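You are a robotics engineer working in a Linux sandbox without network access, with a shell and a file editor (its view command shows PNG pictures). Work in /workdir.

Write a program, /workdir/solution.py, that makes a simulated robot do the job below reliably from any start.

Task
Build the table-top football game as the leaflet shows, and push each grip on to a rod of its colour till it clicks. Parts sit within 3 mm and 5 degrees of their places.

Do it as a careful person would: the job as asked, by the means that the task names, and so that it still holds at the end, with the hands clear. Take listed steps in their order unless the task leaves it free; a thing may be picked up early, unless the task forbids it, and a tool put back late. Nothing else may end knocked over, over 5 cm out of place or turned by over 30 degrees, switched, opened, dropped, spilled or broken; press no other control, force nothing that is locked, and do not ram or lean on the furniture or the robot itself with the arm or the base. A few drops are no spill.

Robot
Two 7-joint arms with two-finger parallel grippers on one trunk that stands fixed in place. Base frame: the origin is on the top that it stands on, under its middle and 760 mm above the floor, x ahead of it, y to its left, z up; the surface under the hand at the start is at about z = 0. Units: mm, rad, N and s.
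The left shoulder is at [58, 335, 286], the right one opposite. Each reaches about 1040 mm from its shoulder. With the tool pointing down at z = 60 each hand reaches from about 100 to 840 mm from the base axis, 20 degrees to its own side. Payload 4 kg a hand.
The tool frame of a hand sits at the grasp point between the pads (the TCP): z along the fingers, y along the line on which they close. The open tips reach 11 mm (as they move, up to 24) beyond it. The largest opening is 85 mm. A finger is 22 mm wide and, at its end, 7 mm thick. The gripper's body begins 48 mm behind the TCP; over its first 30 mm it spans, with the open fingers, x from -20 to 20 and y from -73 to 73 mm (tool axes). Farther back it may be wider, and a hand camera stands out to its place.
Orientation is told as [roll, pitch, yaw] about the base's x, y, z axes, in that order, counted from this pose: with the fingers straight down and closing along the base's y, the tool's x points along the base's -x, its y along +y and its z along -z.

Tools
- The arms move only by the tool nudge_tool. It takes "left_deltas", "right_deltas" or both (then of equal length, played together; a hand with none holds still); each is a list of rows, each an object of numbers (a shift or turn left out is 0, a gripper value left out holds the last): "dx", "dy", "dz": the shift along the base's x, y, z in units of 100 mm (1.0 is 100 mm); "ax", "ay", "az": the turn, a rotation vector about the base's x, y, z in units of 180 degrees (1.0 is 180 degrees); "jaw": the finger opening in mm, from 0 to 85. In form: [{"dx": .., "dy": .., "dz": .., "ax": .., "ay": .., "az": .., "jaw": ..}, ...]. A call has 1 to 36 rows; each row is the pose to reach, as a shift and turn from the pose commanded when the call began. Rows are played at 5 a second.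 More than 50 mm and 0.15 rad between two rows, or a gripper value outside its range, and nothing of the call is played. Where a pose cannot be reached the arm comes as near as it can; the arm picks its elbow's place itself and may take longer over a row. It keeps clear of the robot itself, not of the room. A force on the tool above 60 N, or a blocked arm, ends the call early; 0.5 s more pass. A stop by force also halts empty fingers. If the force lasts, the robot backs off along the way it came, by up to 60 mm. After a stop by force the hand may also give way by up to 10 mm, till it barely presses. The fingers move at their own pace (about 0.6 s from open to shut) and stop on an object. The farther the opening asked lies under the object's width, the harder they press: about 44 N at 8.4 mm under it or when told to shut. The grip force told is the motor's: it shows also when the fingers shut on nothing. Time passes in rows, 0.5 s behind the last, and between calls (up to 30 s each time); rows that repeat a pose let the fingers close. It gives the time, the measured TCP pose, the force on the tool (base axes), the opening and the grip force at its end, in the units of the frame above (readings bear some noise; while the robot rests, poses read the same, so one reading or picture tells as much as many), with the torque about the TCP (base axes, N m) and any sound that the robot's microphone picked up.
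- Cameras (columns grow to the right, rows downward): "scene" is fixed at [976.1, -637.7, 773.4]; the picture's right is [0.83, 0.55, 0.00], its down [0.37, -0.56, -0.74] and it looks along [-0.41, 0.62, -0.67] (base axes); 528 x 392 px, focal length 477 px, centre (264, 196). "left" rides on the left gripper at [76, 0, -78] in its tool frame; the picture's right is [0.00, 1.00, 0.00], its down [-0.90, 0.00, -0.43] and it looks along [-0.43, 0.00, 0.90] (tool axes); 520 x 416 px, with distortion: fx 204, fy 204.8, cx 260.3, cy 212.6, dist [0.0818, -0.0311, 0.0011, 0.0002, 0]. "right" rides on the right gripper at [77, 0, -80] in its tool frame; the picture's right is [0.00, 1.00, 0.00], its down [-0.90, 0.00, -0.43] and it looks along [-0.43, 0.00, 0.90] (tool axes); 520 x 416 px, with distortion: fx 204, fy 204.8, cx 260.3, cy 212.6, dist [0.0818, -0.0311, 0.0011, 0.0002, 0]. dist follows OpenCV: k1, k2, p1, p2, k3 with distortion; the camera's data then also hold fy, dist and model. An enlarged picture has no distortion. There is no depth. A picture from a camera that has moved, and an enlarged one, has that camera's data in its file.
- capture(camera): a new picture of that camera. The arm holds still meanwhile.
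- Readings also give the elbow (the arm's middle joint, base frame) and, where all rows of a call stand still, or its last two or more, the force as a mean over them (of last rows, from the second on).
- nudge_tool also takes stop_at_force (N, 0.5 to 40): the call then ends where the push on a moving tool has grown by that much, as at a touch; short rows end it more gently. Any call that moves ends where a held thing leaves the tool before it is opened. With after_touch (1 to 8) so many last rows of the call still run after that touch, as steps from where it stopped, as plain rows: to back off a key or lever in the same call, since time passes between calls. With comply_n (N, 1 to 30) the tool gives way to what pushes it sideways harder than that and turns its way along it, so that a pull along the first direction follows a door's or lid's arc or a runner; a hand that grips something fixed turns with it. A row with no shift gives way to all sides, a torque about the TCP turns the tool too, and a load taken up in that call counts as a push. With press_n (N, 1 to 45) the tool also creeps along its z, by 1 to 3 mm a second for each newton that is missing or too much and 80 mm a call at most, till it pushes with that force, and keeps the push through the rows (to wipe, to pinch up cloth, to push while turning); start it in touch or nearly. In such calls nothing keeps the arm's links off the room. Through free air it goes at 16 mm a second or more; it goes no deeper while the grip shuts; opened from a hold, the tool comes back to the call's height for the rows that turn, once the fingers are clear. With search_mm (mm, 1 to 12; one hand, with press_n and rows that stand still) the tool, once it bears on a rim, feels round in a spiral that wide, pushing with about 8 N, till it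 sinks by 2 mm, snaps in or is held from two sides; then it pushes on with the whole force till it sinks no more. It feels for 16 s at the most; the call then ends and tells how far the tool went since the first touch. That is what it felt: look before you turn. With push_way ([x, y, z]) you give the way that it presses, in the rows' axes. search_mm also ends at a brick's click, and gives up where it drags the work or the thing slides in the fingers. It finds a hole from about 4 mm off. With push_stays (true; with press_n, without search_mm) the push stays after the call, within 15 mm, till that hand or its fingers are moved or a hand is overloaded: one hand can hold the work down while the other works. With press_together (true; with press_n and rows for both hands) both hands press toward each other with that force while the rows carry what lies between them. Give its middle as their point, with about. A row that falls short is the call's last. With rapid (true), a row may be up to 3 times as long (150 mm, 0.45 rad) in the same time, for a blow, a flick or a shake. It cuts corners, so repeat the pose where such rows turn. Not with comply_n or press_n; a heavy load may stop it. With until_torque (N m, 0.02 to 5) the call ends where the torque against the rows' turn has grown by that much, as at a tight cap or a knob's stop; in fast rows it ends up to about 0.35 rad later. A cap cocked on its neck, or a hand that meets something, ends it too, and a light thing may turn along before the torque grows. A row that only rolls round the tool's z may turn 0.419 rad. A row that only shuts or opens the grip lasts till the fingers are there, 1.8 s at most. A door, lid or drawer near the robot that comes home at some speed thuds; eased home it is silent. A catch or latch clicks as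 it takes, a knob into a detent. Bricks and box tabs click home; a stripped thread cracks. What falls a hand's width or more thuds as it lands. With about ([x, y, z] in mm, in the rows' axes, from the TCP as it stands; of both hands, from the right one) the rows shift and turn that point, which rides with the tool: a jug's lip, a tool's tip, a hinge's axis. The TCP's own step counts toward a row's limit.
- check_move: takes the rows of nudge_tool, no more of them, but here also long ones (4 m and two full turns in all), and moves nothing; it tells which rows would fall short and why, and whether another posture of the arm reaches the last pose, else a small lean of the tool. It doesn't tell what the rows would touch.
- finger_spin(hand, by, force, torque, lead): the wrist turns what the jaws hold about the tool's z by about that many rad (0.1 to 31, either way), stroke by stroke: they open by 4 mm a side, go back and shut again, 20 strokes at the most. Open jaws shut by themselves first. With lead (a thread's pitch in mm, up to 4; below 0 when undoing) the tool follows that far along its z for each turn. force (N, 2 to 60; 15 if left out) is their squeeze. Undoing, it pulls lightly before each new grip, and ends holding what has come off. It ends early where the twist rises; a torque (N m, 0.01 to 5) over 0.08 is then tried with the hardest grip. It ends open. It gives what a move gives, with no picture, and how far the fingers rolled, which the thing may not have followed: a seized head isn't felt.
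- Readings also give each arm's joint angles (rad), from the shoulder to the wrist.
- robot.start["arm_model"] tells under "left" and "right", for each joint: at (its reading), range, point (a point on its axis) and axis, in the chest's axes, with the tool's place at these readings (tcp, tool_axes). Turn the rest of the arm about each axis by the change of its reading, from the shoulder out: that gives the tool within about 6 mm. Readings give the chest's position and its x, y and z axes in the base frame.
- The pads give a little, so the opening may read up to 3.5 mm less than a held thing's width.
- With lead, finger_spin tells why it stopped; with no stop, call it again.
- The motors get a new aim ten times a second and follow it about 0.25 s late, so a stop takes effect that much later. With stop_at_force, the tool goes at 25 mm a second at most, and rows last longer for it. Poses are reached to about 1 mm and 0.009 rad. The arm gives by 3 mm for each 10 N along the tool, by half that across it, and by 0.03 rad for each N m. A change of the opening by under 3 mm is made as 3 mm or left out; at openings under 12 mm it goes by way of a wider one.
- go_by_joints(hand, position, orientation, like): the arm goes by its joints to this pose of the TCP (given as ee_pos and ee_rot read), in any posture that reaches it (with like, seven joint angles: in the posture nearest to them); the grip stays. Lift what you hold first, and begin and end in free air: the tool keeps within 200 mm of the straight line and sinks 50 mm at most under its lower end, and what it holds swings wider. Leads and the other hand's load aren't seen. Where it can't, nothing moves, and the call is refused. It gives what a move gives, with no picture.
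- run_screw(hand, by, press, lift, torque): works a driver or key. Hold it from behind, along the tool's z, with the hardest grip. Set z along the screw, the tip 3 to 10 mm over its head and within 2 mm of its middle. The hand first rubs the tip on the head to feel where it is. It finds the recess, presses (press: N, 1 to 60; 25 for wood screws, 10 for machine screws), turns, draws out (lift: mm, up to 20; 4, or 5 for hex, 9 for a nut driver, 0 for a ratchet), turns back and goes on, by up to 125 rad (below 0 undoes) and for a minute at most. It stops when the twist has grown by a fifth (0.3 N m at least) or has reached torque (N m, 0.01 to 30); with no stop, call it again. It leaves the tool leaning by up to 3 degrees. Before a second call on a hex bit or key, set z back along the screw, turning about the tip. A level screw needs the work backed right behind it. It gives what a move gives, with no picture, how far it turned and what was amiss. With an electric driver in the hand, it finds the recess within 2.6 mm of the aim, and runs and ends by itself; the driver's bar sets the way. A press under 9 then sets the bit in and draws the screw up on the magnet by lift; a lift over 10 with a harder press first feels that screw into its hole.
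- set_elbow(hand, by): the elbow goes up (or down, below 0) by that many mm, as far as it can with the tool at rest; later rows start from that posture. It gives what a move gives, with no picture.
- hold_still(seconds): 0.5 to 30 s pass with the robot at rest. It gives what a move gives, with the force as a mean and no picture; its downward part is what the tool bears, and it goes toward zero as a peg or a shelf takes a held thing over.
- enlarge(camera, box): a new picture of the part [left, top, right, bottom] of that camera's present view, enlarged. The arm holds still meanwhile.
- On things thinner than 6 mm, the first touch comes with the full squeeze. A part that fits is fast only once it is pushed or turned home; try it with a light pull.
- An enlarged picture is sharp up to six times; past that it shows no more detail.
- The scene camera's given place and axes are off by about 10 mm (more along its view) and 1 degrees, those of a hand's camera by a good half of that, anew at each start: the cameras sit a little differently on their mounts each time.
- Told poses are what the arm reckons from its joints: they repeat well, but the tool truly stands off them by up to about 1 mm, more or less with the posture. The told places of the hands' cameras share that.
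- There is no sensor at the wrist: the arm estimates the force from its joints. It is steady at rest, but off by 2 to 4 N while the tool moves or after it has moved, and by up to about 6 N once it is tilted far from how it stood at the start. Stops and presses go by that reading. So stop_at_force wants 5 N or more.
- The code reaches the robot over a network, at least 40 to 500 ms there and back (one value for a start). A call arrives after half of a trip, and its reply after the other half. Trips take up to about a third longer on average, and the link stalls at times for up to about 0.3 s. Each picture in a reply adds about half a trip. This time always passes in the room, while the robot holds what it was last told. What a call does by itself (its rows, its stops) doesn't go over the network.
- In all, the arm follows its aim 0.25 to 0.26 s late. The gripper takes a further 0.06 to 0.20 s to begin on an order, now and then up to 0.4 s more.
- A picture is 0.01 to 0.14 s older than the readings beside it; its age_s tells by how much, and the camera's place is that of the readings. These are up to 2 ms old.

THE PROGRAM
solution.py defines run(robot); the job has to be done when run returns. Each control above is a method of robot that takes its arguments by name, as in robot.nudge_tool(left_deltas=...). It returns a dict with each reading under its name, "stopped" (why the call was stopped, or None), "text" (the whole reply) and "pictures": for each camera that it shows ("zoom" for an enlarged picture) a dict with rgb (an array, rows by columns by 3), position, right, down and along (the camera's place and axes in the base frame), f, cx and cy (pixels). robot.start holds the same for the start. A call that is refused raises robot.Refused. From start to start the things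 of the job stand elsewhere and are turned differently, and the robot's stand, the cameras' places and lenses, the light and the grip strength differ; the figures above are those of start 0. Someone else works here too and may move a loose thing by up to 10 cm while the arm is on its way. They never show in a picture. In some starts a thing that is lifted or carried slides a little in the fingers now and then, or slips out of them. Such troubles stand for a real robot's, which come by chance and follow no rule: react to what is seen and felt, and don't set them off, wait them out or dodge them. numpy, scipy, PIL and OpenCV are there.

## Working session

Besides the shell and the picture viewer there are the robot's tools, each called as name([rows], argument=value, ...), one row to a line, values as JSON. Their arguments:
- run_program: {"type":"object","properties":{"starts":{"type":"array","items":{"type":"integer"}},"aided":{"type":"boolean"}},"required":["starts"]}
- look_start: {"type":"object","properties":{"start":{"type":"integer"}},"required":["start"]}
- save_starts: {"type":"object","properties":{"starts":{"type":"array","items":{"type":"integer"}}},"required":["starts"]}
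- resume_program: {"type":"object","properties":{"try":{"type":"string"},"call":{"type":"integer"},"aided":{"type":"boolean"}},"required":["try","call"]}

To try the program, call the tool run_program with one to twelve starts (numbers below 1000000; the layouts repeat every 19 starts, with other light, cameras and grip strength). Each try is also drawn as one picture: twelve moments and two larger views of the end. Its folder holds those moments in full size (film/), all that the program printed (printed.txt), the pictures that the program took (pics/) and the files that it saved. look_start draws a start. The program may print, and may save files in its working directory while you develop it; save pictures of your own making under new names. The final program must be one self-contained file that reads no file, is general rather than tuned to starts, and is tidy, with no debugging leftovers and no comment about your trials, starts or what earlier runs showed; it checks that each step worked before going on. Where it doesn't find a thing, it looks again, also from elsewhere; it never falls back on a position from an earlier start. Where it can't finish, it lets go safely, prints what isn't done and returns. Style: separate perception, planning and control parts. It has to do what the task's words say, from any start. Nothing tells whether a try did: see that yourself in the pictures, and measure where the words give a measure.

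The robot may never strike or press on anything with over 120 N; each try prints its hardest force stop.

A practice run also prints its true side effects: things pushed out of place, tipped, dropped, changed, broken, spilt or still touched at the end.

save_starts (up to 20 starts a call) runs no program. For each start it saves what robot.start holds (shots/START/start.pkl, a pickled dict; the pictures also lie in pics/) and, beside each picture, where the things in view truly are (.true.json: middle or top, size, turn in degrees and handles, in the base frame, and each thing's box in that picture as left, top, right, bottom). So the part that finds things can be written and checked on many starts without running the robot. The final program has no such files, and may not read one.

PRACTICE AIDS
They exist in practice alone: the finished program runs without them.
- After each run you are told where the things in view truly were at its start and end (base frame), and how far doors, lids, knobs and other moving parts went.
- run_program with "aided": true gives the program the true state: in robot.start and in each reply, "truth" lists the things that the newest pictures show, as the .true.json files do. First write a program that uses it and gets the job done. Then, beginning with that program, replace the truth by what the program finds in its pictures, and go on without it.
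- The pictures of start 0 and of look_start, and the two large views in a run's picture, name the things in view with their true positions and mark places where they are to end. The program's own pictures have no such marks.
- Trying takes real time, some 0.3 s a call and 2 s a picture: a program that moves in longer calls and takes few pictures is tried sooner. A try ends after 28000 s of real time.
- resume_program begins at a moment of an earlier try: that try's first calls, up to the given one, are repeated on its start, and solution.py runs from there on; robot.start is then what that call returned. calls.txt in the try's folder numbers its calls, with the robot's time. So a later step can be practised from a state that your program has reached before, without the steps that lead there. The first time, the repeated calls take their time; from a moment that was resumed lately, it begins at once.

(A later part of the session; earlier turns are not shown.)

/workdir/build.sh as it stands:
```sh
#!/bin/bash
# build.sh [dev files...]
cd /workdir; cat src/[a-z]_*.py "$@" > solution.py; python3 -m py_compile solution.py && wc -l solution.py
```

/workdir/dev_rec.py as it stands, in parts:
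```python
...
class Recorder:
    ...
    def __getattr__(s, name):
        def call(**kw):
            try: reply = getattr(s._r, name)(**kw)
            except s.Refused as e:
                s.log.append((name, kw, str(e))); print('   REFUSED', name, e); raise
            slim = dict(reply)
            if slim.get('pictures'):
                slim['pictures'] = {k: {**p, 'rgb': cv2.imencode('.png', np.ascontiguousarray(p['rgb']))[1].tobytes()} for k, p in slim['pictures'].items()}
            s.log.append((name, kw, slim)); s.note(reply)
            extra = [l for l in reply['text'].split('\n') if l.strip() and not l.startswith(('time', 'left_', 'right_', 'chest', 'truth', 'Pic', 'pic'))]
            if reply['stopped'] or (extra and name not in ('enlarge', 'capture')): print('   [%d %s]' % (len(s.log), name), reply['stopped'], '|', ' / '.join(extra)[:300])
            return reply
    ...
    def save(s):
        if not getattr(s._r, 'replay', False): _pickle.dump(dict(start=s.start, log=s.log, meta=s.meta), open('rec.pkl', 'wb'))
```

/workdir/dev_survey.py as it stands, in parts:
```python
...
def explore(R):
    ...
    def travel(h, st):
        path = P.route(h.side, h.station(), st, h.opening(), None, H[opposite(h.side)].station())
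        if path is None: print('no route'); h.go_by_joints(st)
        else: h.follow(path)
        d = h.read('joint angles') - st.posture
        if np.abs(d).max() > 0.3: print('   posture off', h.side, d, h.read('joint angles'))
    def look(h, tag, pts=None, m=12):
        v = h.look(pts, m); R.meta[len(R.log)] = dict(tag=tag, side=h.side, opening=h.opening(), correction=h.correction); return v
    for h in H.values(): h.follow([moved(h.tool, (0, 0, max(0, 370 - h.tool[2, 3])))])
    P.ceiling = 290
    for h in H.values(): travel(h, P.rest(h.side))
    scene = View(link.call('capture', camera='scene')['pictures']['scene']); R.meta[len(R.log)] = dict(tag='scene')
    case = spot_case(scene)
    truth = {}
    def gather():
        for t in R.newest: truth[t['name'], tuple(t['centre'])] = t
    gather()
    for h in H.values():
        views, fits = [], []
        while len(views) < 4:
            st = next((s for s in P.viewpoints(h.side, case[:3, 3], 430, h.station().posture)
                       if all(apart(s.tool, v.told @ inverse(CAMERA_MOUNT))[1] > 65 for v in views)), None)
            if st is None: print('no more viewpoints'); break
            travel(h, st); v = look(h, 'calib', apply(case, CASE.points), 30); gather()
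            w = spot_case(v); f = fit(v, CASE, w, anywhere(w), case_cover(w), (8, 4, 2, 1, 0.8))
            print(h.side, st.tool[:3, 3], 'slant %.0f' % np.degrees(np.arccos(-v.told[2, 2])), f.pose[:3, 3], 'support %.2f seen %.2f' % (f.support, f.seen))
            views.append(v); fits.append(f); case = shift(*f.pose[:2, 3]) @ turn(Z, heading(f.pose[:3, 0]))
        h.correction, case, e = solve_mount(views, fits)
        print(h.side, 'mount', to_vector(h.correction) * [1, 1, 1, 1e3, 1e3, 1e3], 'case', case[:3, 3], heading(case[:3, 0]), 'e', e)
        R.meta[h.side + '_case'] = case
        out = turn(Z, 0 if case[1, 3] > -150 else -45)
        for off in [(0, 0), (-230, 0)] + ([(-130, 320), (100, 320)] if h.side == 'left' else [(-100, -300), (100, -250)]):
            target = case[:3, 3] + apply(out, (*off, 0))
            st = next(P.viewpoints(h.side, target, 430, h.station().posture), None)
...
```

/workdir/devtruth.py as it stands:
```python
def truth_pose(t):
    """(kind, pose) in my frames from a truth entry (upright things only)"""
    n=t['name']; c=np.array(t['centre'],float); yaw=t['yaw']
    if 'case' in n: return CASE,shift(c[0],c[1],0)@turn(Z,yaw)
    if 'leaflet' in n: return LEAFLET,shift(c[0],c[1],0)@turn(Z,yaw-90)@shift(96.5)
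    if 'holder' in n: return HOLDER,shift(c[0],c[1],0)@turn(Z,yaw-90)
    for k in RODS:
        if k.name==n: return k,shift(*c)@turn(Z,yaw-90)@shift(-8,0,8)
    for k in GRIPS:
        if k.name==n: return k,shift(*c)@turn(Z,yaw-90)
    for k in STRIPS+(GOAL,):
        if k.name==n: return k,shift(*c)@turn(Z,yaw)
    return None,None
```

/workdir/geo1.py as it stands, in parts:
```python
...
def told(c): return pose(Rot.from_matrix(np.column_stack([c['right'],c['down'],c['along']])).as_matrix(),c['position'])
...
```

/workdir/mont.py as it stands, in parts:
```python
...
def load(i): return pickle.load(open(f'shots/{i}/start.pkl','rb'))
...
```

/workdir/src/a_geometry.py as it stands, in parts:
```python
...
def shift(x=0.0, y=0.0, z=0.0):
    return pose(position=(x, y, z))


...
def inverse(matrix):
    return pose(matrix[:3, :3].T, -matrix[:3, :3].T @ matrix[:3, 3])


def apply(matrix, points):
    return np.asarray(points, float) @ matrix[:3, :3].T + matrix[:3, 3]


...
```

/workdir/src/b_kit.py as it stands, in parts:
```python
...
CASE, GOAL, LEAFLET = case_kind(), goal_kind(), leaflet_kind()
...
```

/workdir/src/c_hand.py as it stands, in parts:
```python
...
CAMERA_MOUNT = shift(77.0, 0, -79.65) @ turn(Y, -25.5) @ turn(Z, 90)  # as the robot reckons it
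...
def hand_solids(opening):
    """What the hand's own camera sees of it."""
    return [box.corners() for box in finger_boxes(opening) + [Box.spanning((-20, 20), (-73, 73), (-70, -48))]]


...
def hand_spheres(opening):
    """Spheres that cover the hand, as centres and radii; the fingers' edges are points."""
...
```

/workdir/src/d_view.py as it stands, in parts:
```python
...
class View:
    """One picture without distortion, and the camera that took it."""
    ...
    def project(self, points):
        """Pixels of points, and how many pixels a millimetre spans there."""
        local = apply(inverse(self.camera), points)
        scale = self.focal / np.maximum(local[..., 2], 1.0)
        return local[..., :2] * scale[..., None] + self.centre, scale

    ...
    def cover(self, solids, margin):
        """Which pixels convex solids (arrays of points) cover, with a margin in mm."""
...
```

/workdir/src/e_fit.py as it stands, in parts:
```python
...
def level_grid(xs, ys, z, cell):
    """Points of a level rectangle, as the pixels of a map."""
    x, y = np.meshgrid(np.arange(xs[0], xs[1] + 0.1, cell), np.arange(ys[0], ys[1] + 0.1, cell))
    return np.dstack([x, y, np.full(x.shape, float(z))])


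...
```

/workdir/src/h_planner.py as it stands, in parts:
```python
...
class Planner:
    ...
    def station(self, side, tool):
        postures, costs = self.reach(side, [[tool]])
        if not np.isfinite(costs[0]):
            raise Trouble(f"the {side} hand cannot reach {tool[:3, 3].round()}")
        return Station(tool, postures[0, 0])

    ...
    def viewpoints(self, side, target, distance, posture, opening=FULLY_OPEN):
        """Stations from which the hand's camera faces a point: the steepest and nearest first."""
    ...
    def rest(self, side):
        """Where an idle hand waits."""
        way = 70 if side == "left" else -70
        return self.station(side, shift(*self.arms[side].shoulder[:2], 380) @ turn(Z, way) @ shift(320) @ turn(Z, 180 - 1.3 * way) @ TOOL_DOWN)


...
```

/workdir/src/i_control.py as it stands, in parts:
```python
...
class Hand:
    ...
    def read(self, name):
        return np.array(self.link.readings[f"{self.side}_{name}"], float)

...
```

run_program(starts=[6], aided=true)

```text
start 6: the program ran to its end; ended at 17 s after 7 calls; force stops 0; side effects: none; picture: runs/007_start6/film.png
truly, at the start (base frame, mm): football game case middle [575.0, 25.0, 41.0], turned 90.0 degrees; red defence rod middle [475.0, -333.0, 34.0], turned 85.0 degrees; blue attack rod middle [463.0, -241.0, 34.0], turned -95.0 degrees; red attack rod middle [471.0, -378.0, 34.0], turned 85.0 degrees; blue defence rod middle [459.0, -286.0, 34.0], turned -95.0 degrees; goal middle [484.0, 351.0, 21.0], turned 106.0 degrees; side rail middle [747.0, 113.0, 6.0], turned -98.0 degrees; red end bar middle [675.0, 379.0, 6.0], turned 179.0 degrees; goal middle [376.0, 362.0, 21.0], turned 106.0 degrees; side rail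 middle [484.0, 286.0, 6.0], turned 177.0 degrees; blue end bar middle [664.0, 445.0, 6.0], turned 170.0 degrees; red grip middle [733.0, -92.0, 8.0], turned 61.0 degrees; blue grip middle [421.0, -43.0, 8.0], turned -63.0 degrees; red grip middle [706.0, -203.0, 8.0], turned 60.0 degrees; blue grip middle [425.0, -101.0, 8.0], turned -64.0 degrees; rod holder middle [467.0, -310.0, 23.0], turned 85.0 degrees
truly, at the end (base frame, mm): football game case middle [575.0, 25.0, 41.0], turned 90.0 degrees; red defence rod middle [475.0, -333.0, 34.0], turned 85.0 degrees; blue attack rod middle [463.0, -241.0, 34.0], turned -95.0 degrees; red attack rod middle [471.0, -378.0, 34.0], turned 85.0 degrees; blue defence rod middle [459.0, -286.0, 34.0], turned -95.0 degrees; goal middle [484.0, 351.0, 21.0], turned 106.0 degrees; side rail middle [747.0, 113.0, 6.0], turned -98.0 degrees; red end bar middle [675.0, 379.0, 6.0], turned 179.0 degrees; goal middle [376.0, 362.0, 21.0], turned 106.0 degrees; side rail middle [484.0, 286.0, 6.0], turned 177.0 degrees; blue end bar middle [664.0, 445.0, 6.0], turned 170.0 degrees; red grip middle [733.0, -92.0, 8.0], turned 61.0 degrees; blue grip middle [421.0, -43.0, 8.0], turned -63.0 degrees; red grip middle [706.0, -203.0, 8.0], turned 60.0 degrees; blue grip middle [425.0, -101.0, 8.0], turned -64.0 degrees
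   [1 nudge_tool] None | left joints allow a turn about the tool's z of: [1.222, -5.76]
   [2 nudge_tool] None | right joints allow a turn about the tool's z of: [6.109, -0.873]
   [3 nudge_tool] None | left joints allow a turn about the tool's z of: [1.396, -4.538]
   [4 nudge_tool] None | left joints allow a turn about the tool's z of: [1.396, -4.538]
   posture off left [ 0.46 -0.02  0.48  0.01 -0.02 -0.    0.02] [-1.06  0.02  0.18  1.61 -0.01  1.51  1.61]
   [5 nudge_tool] None | right joints allow a turn about the tool's z of: [4.538, -1.396]
   [6 nudge_tool] None | right joints allow a turn about the tool's z of: [4.538, -1.396]
no more viewpoints
Traceback (most recent call last):
  File "solution.py", line 1049, in run
    try: explore(R)
         ~~~~~~~^^^
  File "solution.py", line 1081, in explore
    h.correction, case, e = solve_mount(views, fits)
                            ~~~~~~~~~~~^^^^^^^^^^^^^
  File "solution.py", line 578, in solve_mount
    last = fits[-1].pose
           ~~~~^^^^
IndexError: list index out of range
Traceback (most recent call last):
  File "solution.py", line 1049, in run
    try: explore(R)
         ~~~~~~~^^^
  File "solution.py", line 1081, in explore
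    h.correction, case, e = solve_mount(views, fits)
                            ~~~~~~~~~~~^^^^^^^^^^^^^
  File "solution.py", line 578, in solve_mount
    last = fits[-1].pose
           ~~~~^^^^
IndexError: list index out of range
```

```bash
cd /workdir && sed -i 's/P.ceiling = 290/P.ceiling = 275/; s/, 430, /, 440, /' dev_survey.py && sed -i "s/'truth', 'Pic', 'pic'))/'truth', 'Pic', 'pic', 'left joints allow', 'right joints allow'))/" dev_rec.py && ./build.sh dev_rec.py dev_survey.py
```

```text
1102 solution.py
```

run_program(starts=[6], aided=true)

```text
start 6: the program ran to its end; ended at 148 s after 83 calls; force stops 0; side effects: none; picture: runs/008_start6/film.png
truly, at the start (base frame, mm): football game case middle [575.0, 25.0, 41.0], turned 90.0 degrees; red defence rod middle [475.0, -333.0, 34.0], turned 85.0 degrees; blue attack rod middle [463.0, -241.0, 34.0], turned -95.0 degrees; red attack rod middle [471.0, -378.0, 34.0], turned 85.0 degrees; blue defence rod middle [459.0, -286.0, 34.0], turned -95.0 degrees; goal middle [484.0, 351.0, 21.0], turned 106.0 degrees; side rail middle [747.0, 113.0, 6.0], turned -98.0 degrees; red end bar middle [675.0, 379.0, 6.0], turned 179.0 degrees; goal middle [376.0, 362.0, 21.0], turned 106.0 degrees; side rail middle [484.0, 286.0, 6.0], turned 177.0 degrees; blue end bar middle [664.0, 445.0, 6.0], turned 170.0 degrees; red grip middle [733.0, -92.0, 8.0], turned 61.0 degrees; blue grip middle [421.0, -43.0, 8.0], turned -63.0 degrees; red grip middle [706.0, -203.0, 8.0], turned 60.0 degrees; blue grip middle [425.0, -101.0, 8.0], turned -64.0 degrees; rod holder middle [467.0, -310.0, 23.0], turned 85.0 degrees
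truly, at the end (base frame, mm): football game case middle [575.0, 25.0, 41.0], turned 90.0 degrees; red defence rod middle [475.0, -333.0, 34.0], turned 85.0 degrees; blue attack rod middle [463.0, -241.0, 34.0], turned -95.0 degrees; red attack rod middle [471.0, -378.0, 34.0], turned 85.0 degrees; blue defence rod middle [459.0, -286.0, 34.0], turned -95.0 degrees; goal middle [484.0, 351.0, 21.0], turned 106.0 degrees; side rail middle [747.0, 113.0, 6.0], turned -98.0 degrees; red end bar middle [675.0, 379.0, 6.0], turned 179.0 degrees; goal middle [376.0, 362.0, 21.0], turned 106.0 degrees; side rail middle [484.0, 286.0, 6.0], turned 177.0 degrees; blue end bar middle [664.0, 445.0, 6.0], turned 170.0 degrees; red grip middle [733.0, -92.0, 8.0], turned 61.0 degrees; blue grip middle [421.0, -43.0, 8.0], turned -63.0 degrees; red grip middle [706.0, -203.0, 8.0], turned 60.0 degrees; blue grip middle [425.0, -101.0, 8.0], turned -64.0 degrees; football game leaflet middle [271.0, 25.0, 133.0], turned 90.0 degrees
17] [ 0.9   0.51  0.19  1.19  0.29  1.43 -2.12]
left [508.2   42.38 329.27] slant 14 [583.07  22.12  -3.35] support 1.00 seen 0.97
   posture off left [-0.29  0.11 -0.59 -0.    0.32  0.07 -0.24] [ 0.2   0.6  -0.89  1.22  0.48  1.5   2.13]
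left [462.37  22.12 314.44] slant 27 [578.68  32.22  -3.78] support 1.00 seen 0.94
left mount [-2.66  1.76 -4.74  5.59 -9.22  5.63] case [575.95  25.31   0.04] 89.59128772949083 e 1.142985678974912
   posture off left [-0.18  0.07 -0.39 -0.01  0.25 -0.02 -0.16] [-0.08  0.64 -0.69  1.1  -0.01  1.31  1.11]
   posture off left [-0.43  0.11 -0.63 -0.02  0.23 -0.06 -0.22] [-0.26  0.37 -0.93  1.57 -0.15  1.3   1.5 ]
   posture off left [-0.28  0.07 -0.41 -0.01  0.13 -0.03 -0.13] [-0.94  0.38 -0.71  1.5  -0.19  1.48  1.86]
   posture off right [-0.26  0.15 -0.69 -0.02  0.52  0.01 -0.3 ] [-0.06  0.76 -0.99  1.02  0.28  1.33  0.87]
right [575.95  -9.9  335.  ] slant 0 [573.14  29.36  -2.42] support 1.00 seen 0.98
right [537.93  29.36 334.96] slant 0 [579.39  28.23  -2.11] support 1.00 seen 0.98
right [512.61   4.57 329.27] slant 14 [578.97  23.6   -2.13] support 1.00 seen 0.97
   posture off right [-0.33  0.21 -0.84 -0.02  0.53  0.16 -0.34] [ 0.24  0.76 -1.15  1.09  0.71  1.64  1.95]
right [458.28  23.6  314.44] slant 27 [573.43  23.74  -3.63] support 1.00 seen 0.94
right mount [ 3.2   4.52 -2.26  2.2  -2.39 17.49] case [575.54  26.     0.01] 89.35657294670841 e 0.9467388897161901
   posture off right [-0.27  0.15 -0.69 -0.01  0.51 -0.   -0.31] [-0.07  0.76 -0.99  1.03  0.27  1.32  0.87]
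   posture off right [-0.73  0.18 -0.97 -0.01  0.35 -0.07 -0.32] [-0.43  0.29 -1.27  1.75 -0.04  0.98  0.8 ]
   posture off right [-0.72  0.19 -0.95 -0.02  0.3  -0.07 -0.3 ] [-1.26  0.3  -1.25  1.73 -0.12  1.11  1.13]
   posture off right [-0.26  0.11 -0.58 -0.01  0.42 -0.01 -0.27] [-0.49  0.68 -0.88  1.1   0.19  1.25  0.83]
17 things
   posture off left [-0.11  0.05 -0.34 -0.01  0.24  0.04 -0.1 ] [ 0.19  0.78 -0.64  0.73  0.44  1.73 -0.6 ]
(array([[[-0.45,  0.67, -0.3 ,  0.96, -0.93,  1.74, -1.45]]]), array([4.67]), 180)
   posture off right [-0.13  0.06 -0.34 -0.01  0.22 -0.1  -0.1 ] [-0.58  0.72 -0.64  0.95 -0.71  1.64 -1.55]
   posture off left [-0.17  0.11 -0.63 -0.02  0.46  0.09 -0.2 ] [ 0.12  0.84 -0.93  0.72  0.66  1.78  0.87]
   posture off left [-0.18  0.1  -0.64 -0.    0.46  0.08 -0.2 ] [ 0.11  0.83 -0.94  0.74  0.66  1.77  0.88]
   posture off left [-0.11  0.05 -0.35 -0.01  0.24  0.04 -0.11] [ 0.19  0.78 -0.65  0.73  0.44  1.73 -0.61]
```

```bash
cd /workdir && cat > devlib.py <<'E'
import glob,pickle,time,json,sys
for f in sorted(glob.glob('/workdir/src/[a-z]_*.py')): exec(compile(open(f).read(),f,'exec'))
exec(open('/workdir/devtruth.py').read())
np.set_printoptions(precision=2,suppress=True,linewidth=220)
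def rec(n): return pickle.load(open(glob.glob(f'/workdir/runs/{int(n):03d}_*/rec.pkl')[0],'rb'))
def unpack(p): return {**p,'rgb':cv2.imdecode(np.frombuffer(p['rgb'],np.uint8),1)}
def pic(R,k): return unpack(next(iter(R['log'][k-1][2]['pictures'].values())))
def view_of(R,k,corr=None):
    m=R['meta'].get(k,{}); c=corr if corr is not None else m.get('correction'); v=View(pic(R,k),np.eye(4) if c is None else c)
    if 'side' in m: v.tool=v.told@inverse(CAMERA_MOUNT); v.hidden=v.cover([apply(v.tool,s) for s in hand_solids(m['opening'])],0.5)
    return v
def canvas(R,k,s=1): return cv2.resize(pic(R,k)['rgb'][:,:,::-1],None,fx=s,fy=s,interpolation=cv2.INTER_CUBIC)
def dots(im,v,pts,col,s=1,r=0):
    for p in v.project(pts)[0]:
        if np.abs(p).max()<5000: cv2.circle(im,tuple(int(round(x)) for x in (p+0.5)*s-0.5),r,col,-1)
def sheet(ims,cols,name='a'):
    h=max(i.shape[0] for i in ims); w=max(i.shape[1] for i in ims)
    ims=[cv2.copyMakeBorder(i,0,h-i.shape[0],0,w-i.shape[1],0) for i in ims]
    while len(ims)%cols: ims.append(np.zeros_like(ims[0]))
    cv2.imwrite(f'/workdir/v/{name}.png',np.vstack([np.hstack(ims[i:i+cols]) for i in range(0,len(ims),cols)]))
E
cat > t1.py <<'E'
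exec(open('devlib.py').read())
R=rec(8); ims=[]
for k,m in R['meta'].items():
    if isinstance(k,int) and m['tag'] in('other','self','fingers'):
        v=view_of(R,k); im=canvas(R,k)
        if m['tag']=='other':
            op=R['meta'][max(j for j in R['meta'] if isinstance(j,int) and j<k and R['meta'][j]['tag']=='self')]['opening']
            c,r=hand_spheres(op); c=apply(m['other'],c); dots(im,v,c[r==0],(0,255,0))
            px,sc=v.project(c[r>0])
            for p,rr in zip(px,r[r>0]*sc): cv2.circle(im,tuple(int(x) for x in p),int(rr),(0,255,255),1)
        else: im[cv2.Canny(v.hidden.astype(np.uint8)*255,1,2)>0]=(0,255,0)
        ims.append(im)
sheet(ims[:12],4); sheet(ims[12:],4,'b')
E
python3 t1.py
```

```text
Traceback (most recent call last):
  File "/workdir/t1.py", line 2, in <module>
    R=rec(8); ims=[]
  File "<string>", line 5, in rec
IndexError: list index out of range
```

View /workdir/v/a.png

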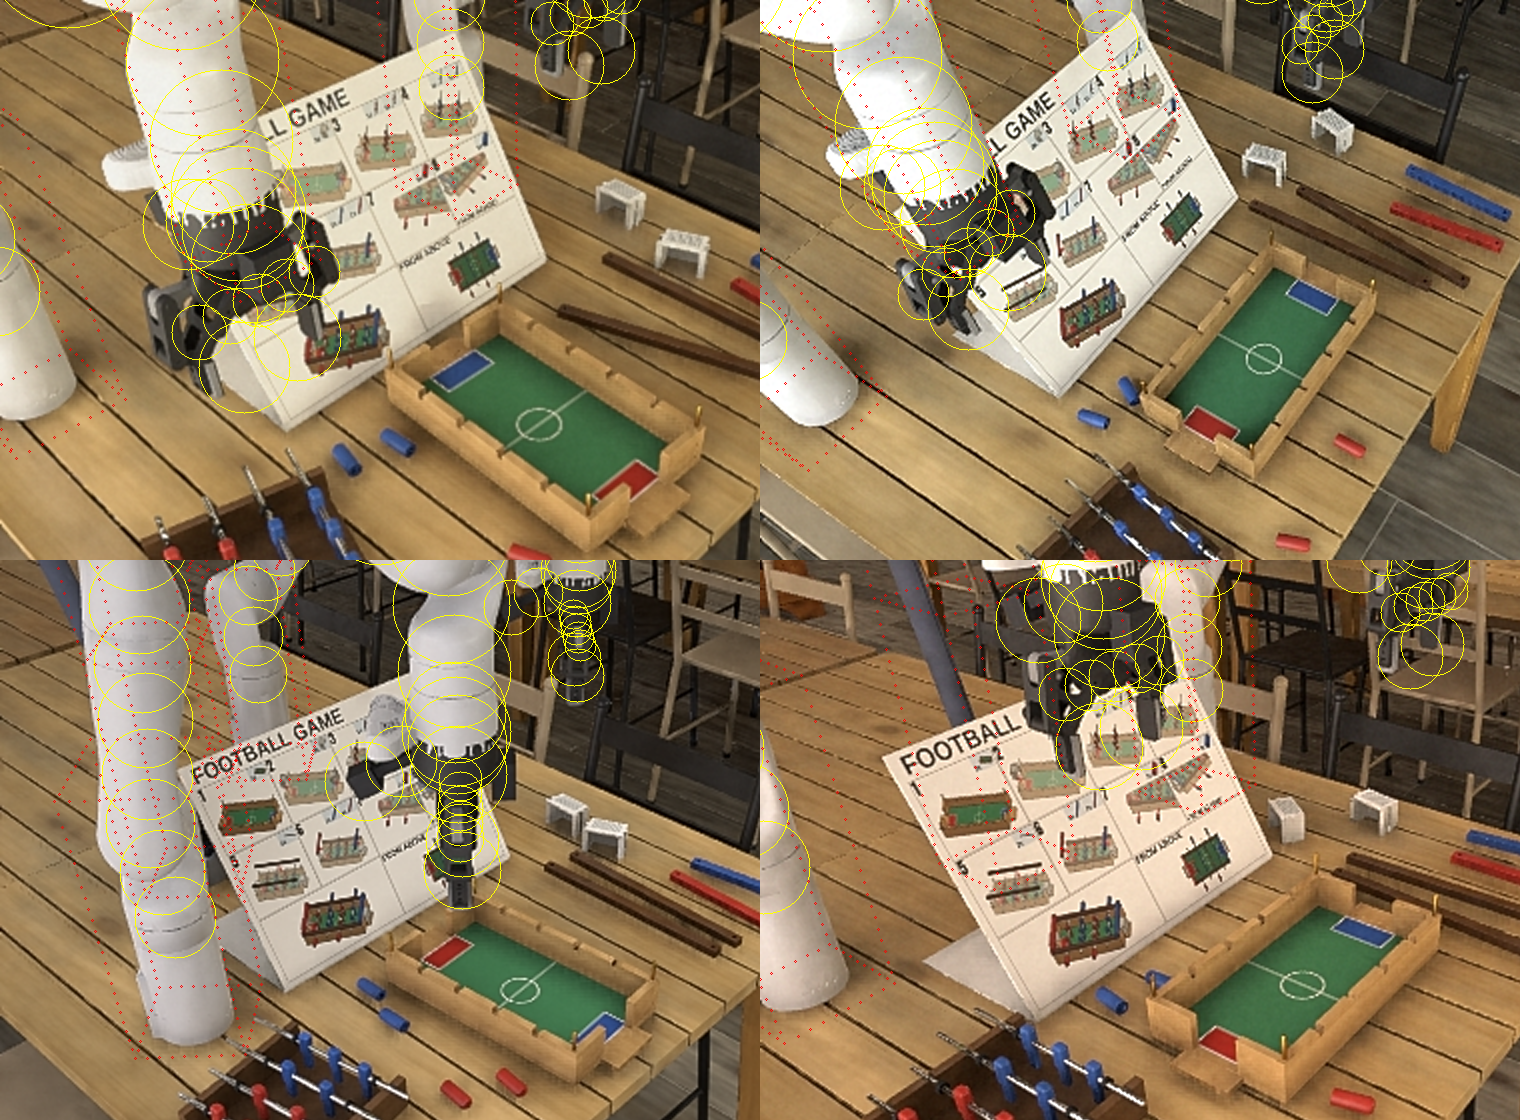

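```bash
cd /workdir && ls -la runs/008_start6 runs/007_start6; du -sh runs/008_start6/pics; ls -la runs/006_start6; head -5 runs/008_start6/printed.txt; cat runs/008_start6/pics/0[1-2]*zoom.json | head -40; ls runs/008_start6/pics | head -20
```

```text
runs/007_start6:
total 1308
drwxr-xr-x 4 agent agent    4096 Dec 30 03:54 .
drwxr-xr-x 9 agent agent    4096 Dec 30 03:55 ..
-rw-r--r-- 1 agent agent     134 Jan  1  1970 calls.txt
drwxr-xr-x 2 agent agent    4096 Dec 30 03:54 film
-rw-r--r-- 1 agent agent 1252684 Jan  1  1970 film.png
drwxr-xr-x 2 agent agent    4096 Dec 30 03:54 pics
-rw-r--r-- 1 agent agent    1450 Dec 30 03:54 printed.txt
-rw-r--r-- 1 agent agent   57944 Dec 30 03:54 solution.py

runs/008_start6:
total 1664
drwxr-xr-x 4 agent agent    4096 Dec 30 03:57 .
drwxr-xr-x 9 agent agent    4096 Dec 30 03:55 ..
-rw-r--r-- 1 agent agent    1634 Jan  1  1970 calls.txt
drwxr-xr-x 2 agent agent    4096 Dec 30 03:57 film
-rw-r--r-- 1 agent agent 1617457 Jan  1  1970 film.png
drwxr-xr-x 2 agent agent    4096 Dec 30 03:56 pics
-rw-r--r-- 1 agent agent    2940 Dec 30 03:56 printed.txt
-rw-r--r-- 1 agent agent   57987 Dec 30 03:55 solution.py
14M	runs/008_start6/pics
total 29584
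drwxr-xr-x 4 agent agent     4096 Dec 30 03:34 .
drwxr-xr-x 9 agent agent     4096 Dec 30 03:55 ..
-rw-r--r-- 1 agent agent     2859 Jan  1  1970 calls.txt
drwxr-xr-x 2 agent agent     4096 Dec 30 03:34 film
-rw-r--r-- 1 agent agent  1611322 Jan  1  1970 film.png
drwxr-xr-x 2 agent agent     4096 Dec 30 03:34 pics
-rw-r--r-- 1 agent agent     4819 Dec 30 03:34 printed.txt
-rw-r--r-- 1 agent agent     7074 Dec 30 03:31 solution.py
-rw-r--r-- 1 agent agent 28641357 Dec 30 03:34 views.pkl
   posture off left [ 0.46 -0.01  0.48  0.01 -0.02  0.    0.03] [-1.06  0.02  0.18  1.6  -0.01  1.52  1.61]
   posture off left [-0.18  0.06 -0.37 -0.01  0.24 -0.02 -0.15] [-0.12  0.61 -0.67  1.14 -0.04  1.31  1.16]
left [572.    83.21 334.96] slant 0 [569.59  25.72  -4.87] support 1.00 seen 0.99
left [534.38  25.72 334.96] slant 0 [574.98  18.72  -4.6 ] support 1.00 seen 1.00
   posture off left [ 0.28 -0.03  0.49  0.02 -0.24 -0.08  0.17] [ 0.9   0.51  0.19  1.19  0.29  1.43 -2.12]
{"position": [572.7, 47.9, 440.8], "right": [-1.0, 0.0003, -0.0014], "down": [0.0003, 1.0, -0.0026], "along": [0.0014, -0.0026, -1.0], "f": 434.5, "cx": 260.5, "cy": 208.1, "age_s": 0.021}{"position": [569.2, 25.9, 439.6], "right": [0.0045, -1.0, -0.0023], "down": [-1.0, -0.0046, 0.0021], "along": [-0.0021, 0.0023, -1.0], "f": 539.6, "cx": 260.7, "cy": 207.7, "age_s": 0.049}{"position": [499.7, 93.6, 426.8], "right": [0.9469, -0.242, 0.2116], "down": [-0.2708, -0.9553, 0.1192], "along": [0.1733, -0.1702, -0.97], "f": 403.4, "cx": 258.7, "cy": 204.4, "age_s": 0.028}{"position": [382.6, 22.6, 391.1], "right": [-0.0009, 1.0, -0.0009], "down": [0.8883, 0.0012, 0.4591], "along": [0.4591, -0.0003, -0.8883], "f": 497.9, "cx": 259.5, "cy": 189.1, "age_s": 0.018}{"position": [576.4, 26.2, 440.1], "right": [-1.0, 0.0002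, -0.0018], "down": [0.0002, 1.0, -0.004], "along": [0.0018, -0.004, -1.0], "f": 200.3, "cx": 260.9, "cy": 215.6, "age_s": 0.049}{"position": [576.2, 26.1, 440.2], "right": [-1.0, 0.0008, -0.0022], "down": [0.0008, 1.0, -0.0039], "along": [0.0022, -0.0038, -1.0], "f": 450.0, "cx": 252.4, "cy": 206.9, "age_s": 0.021}{"position": [345.5, 24.8, 440.2], "right": [-0.8661, 0.4999, 0.0029], "down": [0.4999, 0.8661, 0.0034], "along": [-0.0009, 0.0044, -1.0], "f": 200.3, "cx": 260.9, "cy": 215.6, "age_s": 0.048}{"position": [345.8, 24.7, 440.2], "right": [-0.8661, 0.4999, 0.0033], "down": [0.4999, 0.8661, 0.0032], "along": [-0.0013, 0.0044, -1.0], "f": 449.9, "cx": 255.4, "cy": 209.1, "age_s": 0.043}000_left.json
000_left.png
000_right.json
000_right.png
000_scene.json
000_scene.png
009_scene.json
009_scene.png
012_zoom.json
012_zoom.png
014_zoom.json
014_zoom.png
017_zoom.json
017_zoom.png
021_zoom.json
021_zoom.png
024_zoom.json
024_zoom.png
025_zoom.json
025_zoom.png
```

```bash
cd /workdir && sed -i "s/if not getattr(s._r, 'replay', False):/if getattr(s._r, 'replay', False) is not True:/" dev_rec.py && python3 - <<'E'
s=open('dev_survey.py').read()
s=s.replace("""st = next((s for s in P.viewpoints(h.side, case[:3, 3], 440, h.station().posture)""","""aim = apply(case, [(0, 150, 0), (-170, 0, 0), (0, -150, 0), (170, 0, 0)][len(views)])
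            st = next((s for s in P.viewpoints(h.side, aim, 440, h.station().posture)""")
s=s.replace("> 65 for v","> 60 for v").replace("if np.abs(d).max() > 0.3:","if np.abs(d).max() > 1.0:")
s=s.replace("apply(case, CASE.points), 30); gather()","apply(case, CASE.points), 20); gather()")
s=s.replace("            print(h.side, st.tool","            print(h.side, st.tool")
open('dev_survey.py','w').write(s)
s=open('src/h_planner.py').read()
s=s.replace("shift(320) @","shift(380) @")
open('src/h_planner.py','w').write(s)
E
./build.sh dev_rec.py dev_survey.py
```

```text
1103 solution.py
```

run_program(starts=[6,4], aided=true)

```text
start 6: the program ran to its end; ended at 130 s after 79 calls; force stops 0; side effects: none; picture: runs/009_start6/film.png
truly, at the start (base frame, mm): football game case middle [575.0, 25.0, 41.0], turned 90.0 degrees; red defence rod middle [475.0, -333.0, 34.0], turned 85.0 degrees; blue attack rod middle [463.0, -241.0, 34.0], turned -95.0 degrees; red attack rod middle [471.0, -378.0, 34.0], turned 85.0 degrees; blue defence rod middle [459.0, -286.0, 34.0], turned -95.0 degrees; goal middle [484.0, 351.0, 21.0], turned 106.0 degrees; side rail middle [747.0, 113.0, 6.0], turned -98.0 degrees; red end bar middle [675.0, 379.0, 6.0], turned 179.0 degrees; goal middle [376.0, 362.0, 21.0], turned 106.0 degrees; side rail middle [484.0, 286.0, 6.0], turned 177.0 degrees; blue end bar middle [664.0, 445.0, 6.0], turned 170.0 degrees; red grip middle [733.0, -92.0, 8.0], turned 61.0 degrees; blue grip middle [421.0, -43.0, 8.0], turned -63.0 degrees; red grip middle [706.0, -203.0, 8.0], turned 60.0 degrees; blue grip middle [425.0, -101.0, 8.0], turned -64.0 degrees; rod holder middle [467.0, -310.0, 23.0], turned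 85.0 degrees
truly, at the end (base frame, mm): football game case middle [575.0, 25.0, 41.0], turned 90.0 degrees; red defence rod middle [475.0, -333.0, 34.0], turned 85.0 degrees; blue attack rod middle [463.0, -241.0, 34.0], turned -95.0 degrees; red attack rod middle [471.0, -378.0, 34.0], turned 85.0 degrees; blue defence rod middle [459.0, -286.0, 34.0], turned -95.0 degrees; goal middle [484.0, 351.0, 21.0], turned 106.0 degrees; side rail middle [747.0, 113.0, 6.0], turned -98.0 degrees; red end bar middle [675.0, 379.0, 6.0], turned 179.0 degrees; goal middle [376.0, 362.0, 21.0], turned 106.0 degrees; side rail middle [484.0, 286.0, 6.0], turned 177.0 degrees; blue end bar middle [664.0, 445.0, 6.0], turned 170.0 degrees; red grip middle [733.0, -92.0, 8.0], turned 61.0 degrees; blue grip middle [421.0, -43.0, 8.0], turned -63.0 degrees; red grip middle [706.0, -203.0, 8.0], turned 60.0 degrees; blue grip middle [425.0, -101.0, 8.0], turned -64.0 degrees; football game leaflet middle [271.0, 25.0, 133.0], turned 90.0 degrees
left [422.    83.21 334.96] slant 0 [569.65  25.43  -5.71] support 0.99 seen 0.84
left [ 534.24 -144.57  334.96] slant 0 [575.47  18.75  -5.68] support 1.00 seen 0.98
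left [658.69  42.2  329.27] slant 14 [582.56  22.44  -3.92] support 1.00 seen 0.94
left [549.64 225.58 333.53] slant 14 [582.04  28.07  -4.9 ] support 1.00 seen 0.72
left mount [-3.15  2.63 -4.53  6.53 -7.11  1.15] case [575.93  25.05   0.02] 89.87040359607643 e 1.1317039465629966
right [425.93  -9.82 334.98] slant 0 [573.24  30.28  -2.49] support 1.00 seen 0.83
right [ 543.74 -157.32  334.96] slant 0 [576.44  29.31  -1.6 ] support 1.00 seen 0.96
right [695.95 -33.62 329.27] slant 14 [579.93  25.87  -1.76] support 1.00 seen 0.80
no more viewpoints
right mount [ 2.15  3.79 -2.3   0.72  0.39  5.66] case [575.56  25.91   0.04] 90.05163315122721 e 1.2313043040413199
17 things
(array([[[-0.45,  0.67, -0.3 ,  0.96, -0.93,  1.74, -1.45]]]), array([4.67]), 180)

start 4: the program ran to its end; ended at 79 s after 45 calls; force stops 0; side effects: none; picture: runs/009_start4/film.png
truly, at the start (base frame, mm): football game case middle [495.0, -389.0, 41.0], turned 45.0 degrees; red defence rod middle [186.0, -572.0, 34.0], turned 51.0 degrees; blue attack rod middle [228.0, -489.0, 34.0], turned -129.0 degrees; red attack rod middle [158.0, -607.0, 34.0], turned 51.0 degrees; blue defence rod middle [199.0, -524.0, 34.0], turned -129.0 degrees; goal middle [584.0, -3.0, 21.0], turned 45.0 degrees; side rail middle [693.0, -258.0, 6.0], turned 132.0 degrees; red end bar middle [776.0, -200.0, 6.0], turned 126.0 degrees; goal middle [652.0, 30.0, 21.0], turned 52.0 degrees; side rail middle [689.0, -195.0, 6.0], turned 135.0 degrees; blue end bar middle [828.0, -152.0, 6.0], turned 140.0 degrees; red grip middle [597.0, -528.0, 8.0], turned 37.0 degrees; blue grip middle [270.0, -436.0, 8.0], turned -135.0 degrees; red grip middle [535.0, -572.0, 8.0], turned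 25.0 degrees; blue grip middle [396.0, -311.0, 8.0], turned -102.0 degrees; football game leaflet middle [308.0, -169.0, 133.0], turned 44.0 degrees
truly, at the end (base frame, mm): football game case middle [495.0, -389.0, 41.0], turned 45.0 degrees; red defence rod middle [186.0, -572.0, 34.0], turned 51.0 degrees; blue attack rod middle [228.0, -489.0, 34.0], turned -129.0 degrees; red attack rod middle [158.0, -607.0, 34.0], turned 51.0 degrees; blue defence rod middle [199.0, -524.0, 34.0], turned -129.0 degrees; goal middle [584.0, -3.0, 21.0], turned 45.0 degrees; side rail middle [693.0, -258.0, 6.0], turned 132.0 degrees; red end bar middle [776.0, -200.0, 6.0], turned 126.0 degrees; goal middle [652.0, 30.0, 21.0], turned 52.0 degrees; side rail middle [689.0, -195.0, 6.0], turned 135.0 degrees; blue end bar middle [828.0, -152.0, 6.0], turned 140.0 degrees; red grip middle [597.0, -528.0, 8.0], turned 37.0 degrees; blue grip middle [270.0, -436.0, 8.0], turned -135.0 degrees; red grip middle [535.0, -572.0, 8.0], turned 25.0 degrees; blue grip middle [396.0, -311.0, 8.0], turned -102.0 degrees; rod holder middle [193.0, -548.0, 23.0], turned 51.0 degrees
   posture off left [ 1.03  0.05  1.33  0.03 -0.25  0.03  0.28] [-0.43  0.23  1.03  1.46 -0.2   1.56  1.81]
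left [ 393.59 -242.73  334.96] slant 0 [ 493.92 -391.11   -3.41] support 1.00 seen 0.96
no more viewpoints
left mount [ 0.   -0.01 -3.79 -0.26  3.55 -0.01] case [ 492.34 -390.99   -0.  ] 44.86549827755661 e 0.25238392089623757
   posture off left [ 0.96  0.03  1.22  0.03 -0.23  0.01  0.26] [-0.5   0.21  0.92  1.46 -0.17  1.55  1.79]
right [ 368.92 -315.17  334.96] slant 0 [ 506.12 -385.43   -0.36] support 1.00 seen 0.85
right [ 354.98 -487.58  334.96] slant 0 [ 502.02 -400.65   -1.03] support 1.00 seen 0.97
right [ 607.81 -471.77  334.96] slant 0 [ 490.96 -400.04   -0.71] support 1.00 seen 0.88
right [ 560.03 -262.53  332.39] slant 14 [ 485.44 -390.52   -3.79] support 1.00 seen 0.98
right mount [-3.43  8.15 -0.91 -3.49 -5.21 -2.04] case [ 496.37 -390.61   -0.06] 44.94589234931592 e 1.0312279425687423
17 things
```

```bash
cd /workdir && sed -i "s|def rec(n): .*|def rec(n,s='*'): return pickle.load(open(glob.glob(f'/workdir/runs/{int(n):03d}_start{s}/rec.pkl')[0],'rb'))|" devlib.py && sed -i 's/rec(8)/rec(9,6)/' t1.py && python3 t1.py
```

```text
(no output)
```

View /workdir/v/a.png

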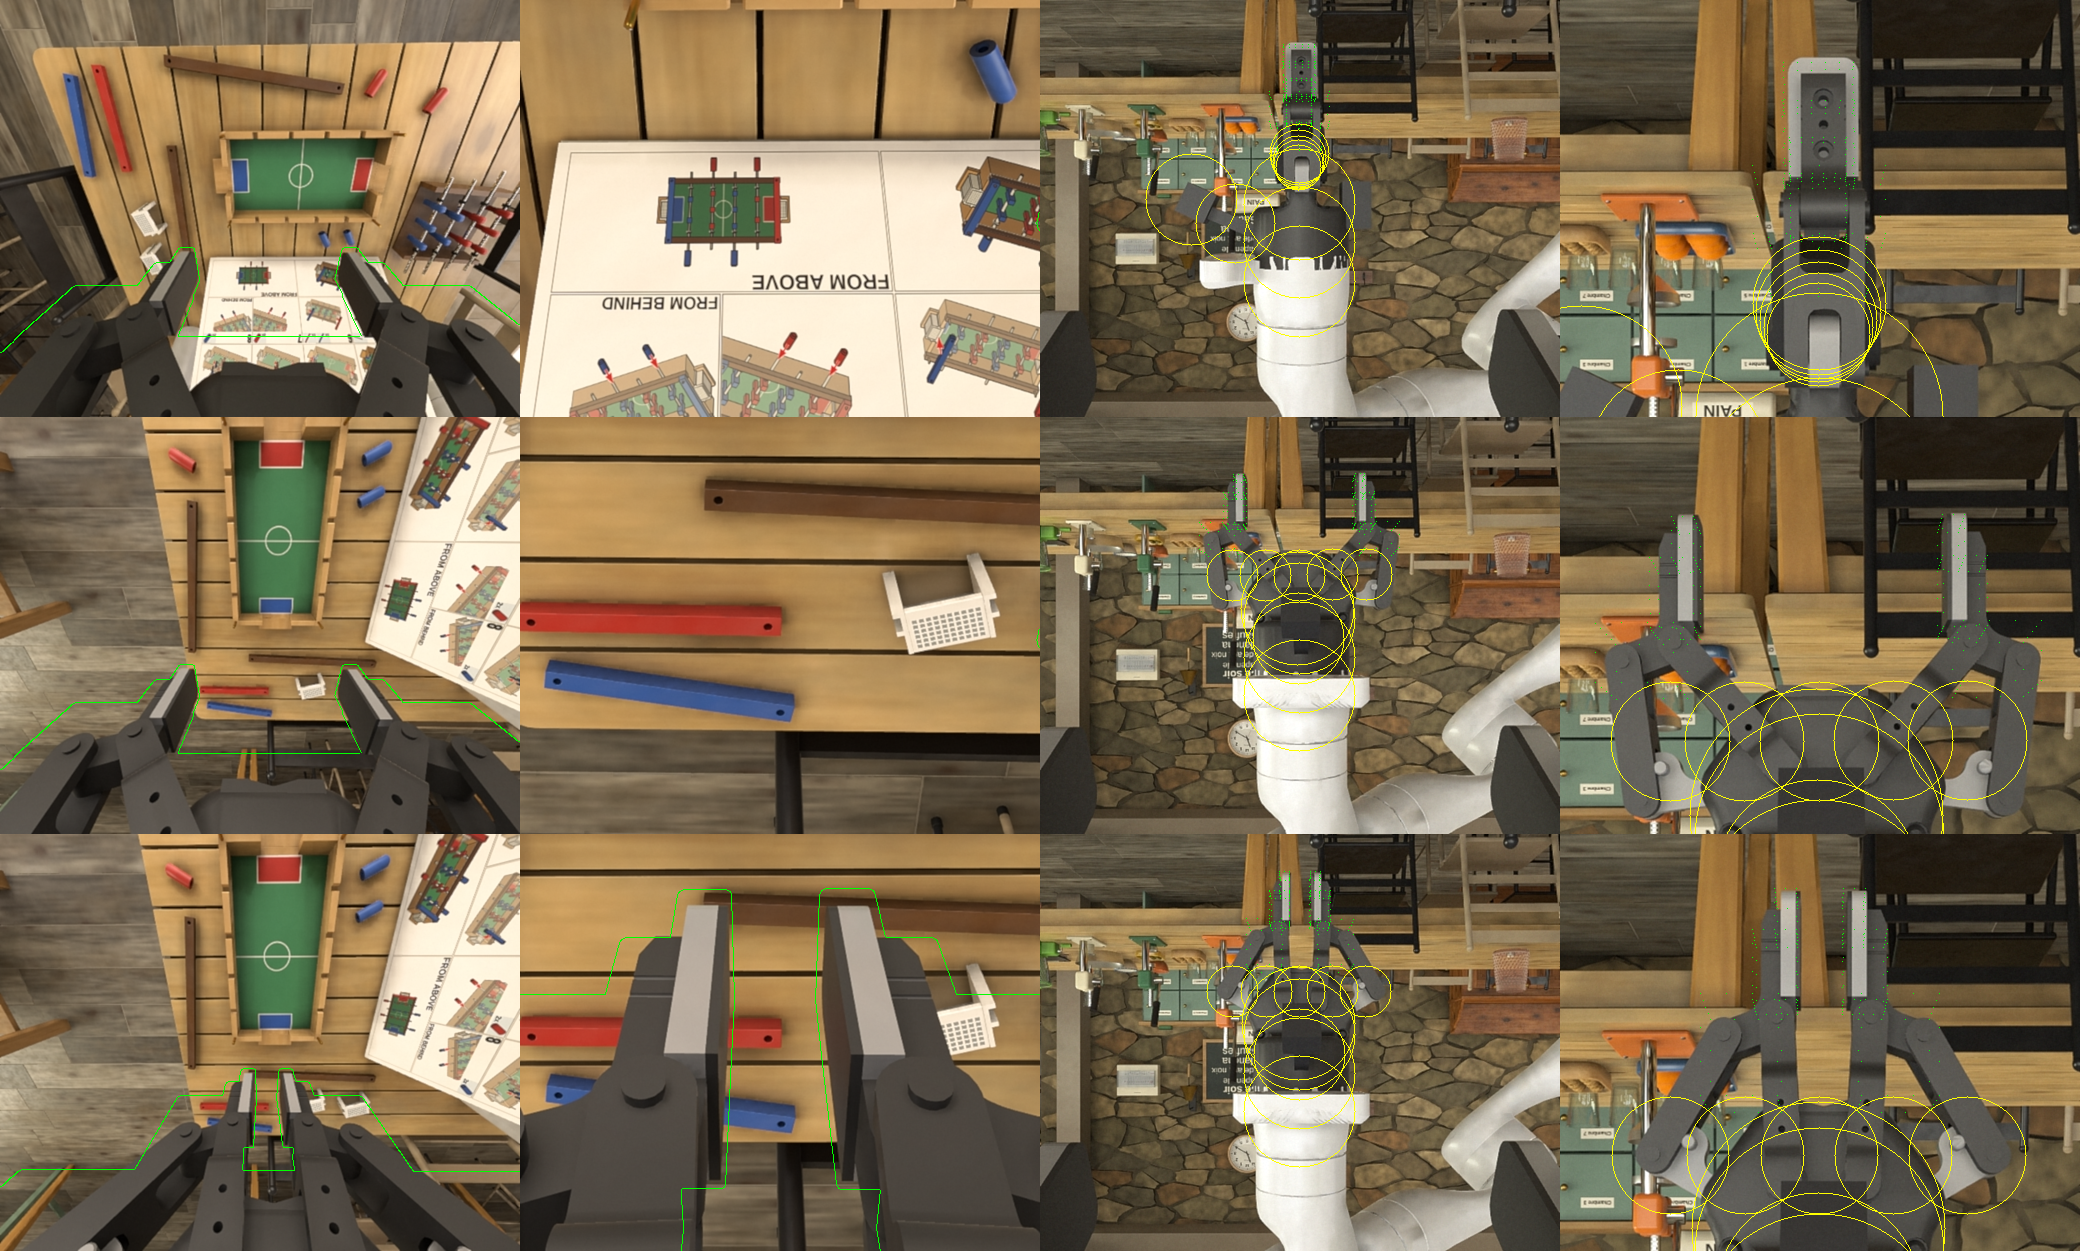

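```bash
cd /workdir && cat > t1.py <<'E'
exec(open('devlib.py').read())
R=rec(9,6); ks=[k for k,m in R['meta'].items() if isinstance(k,int) and m['tag']=='other']; ims=[]
def ortho(k,axis,xs,zs,s,off=0):
    v=view_of(R,k); g=level_grid(xs,zs,0,1/s); P=np.zeros_like(g); P[...,axis]=g[...,0]; P[...,2]=g[...,1]; P[...,1-axis]=off
    im=v.read(pic(R,k)['rgb'][:,:,::-1],v.project(apply(R['meta'][k]['other'],P))[0]); im=(255*(im/255)**0.6).astype(np.uint8).copy()
    for x in range(-200,200,10):
        if xs[0]<x<xs[1]:
            for z in range(-300,50,10): cv2.circle(im,(int((x-xs[0])*s),int((z-zs[0])*s)),1 if x%50 or z%50 else 3,(0,255,255),-1)
    return im
ims=[ortho(ks[0],0,(-70,120),(-230,30),3),ortho(ks[4],1,(-80,80),(-230,30),3),ortho(ks[5],1,(-70,70),(-90,30),6.5)]
cv2.imwrite('v/a.png',np.hstack([i[:780] for i in ims]))
E
python3 t1.py
```

```text
(no output)
```

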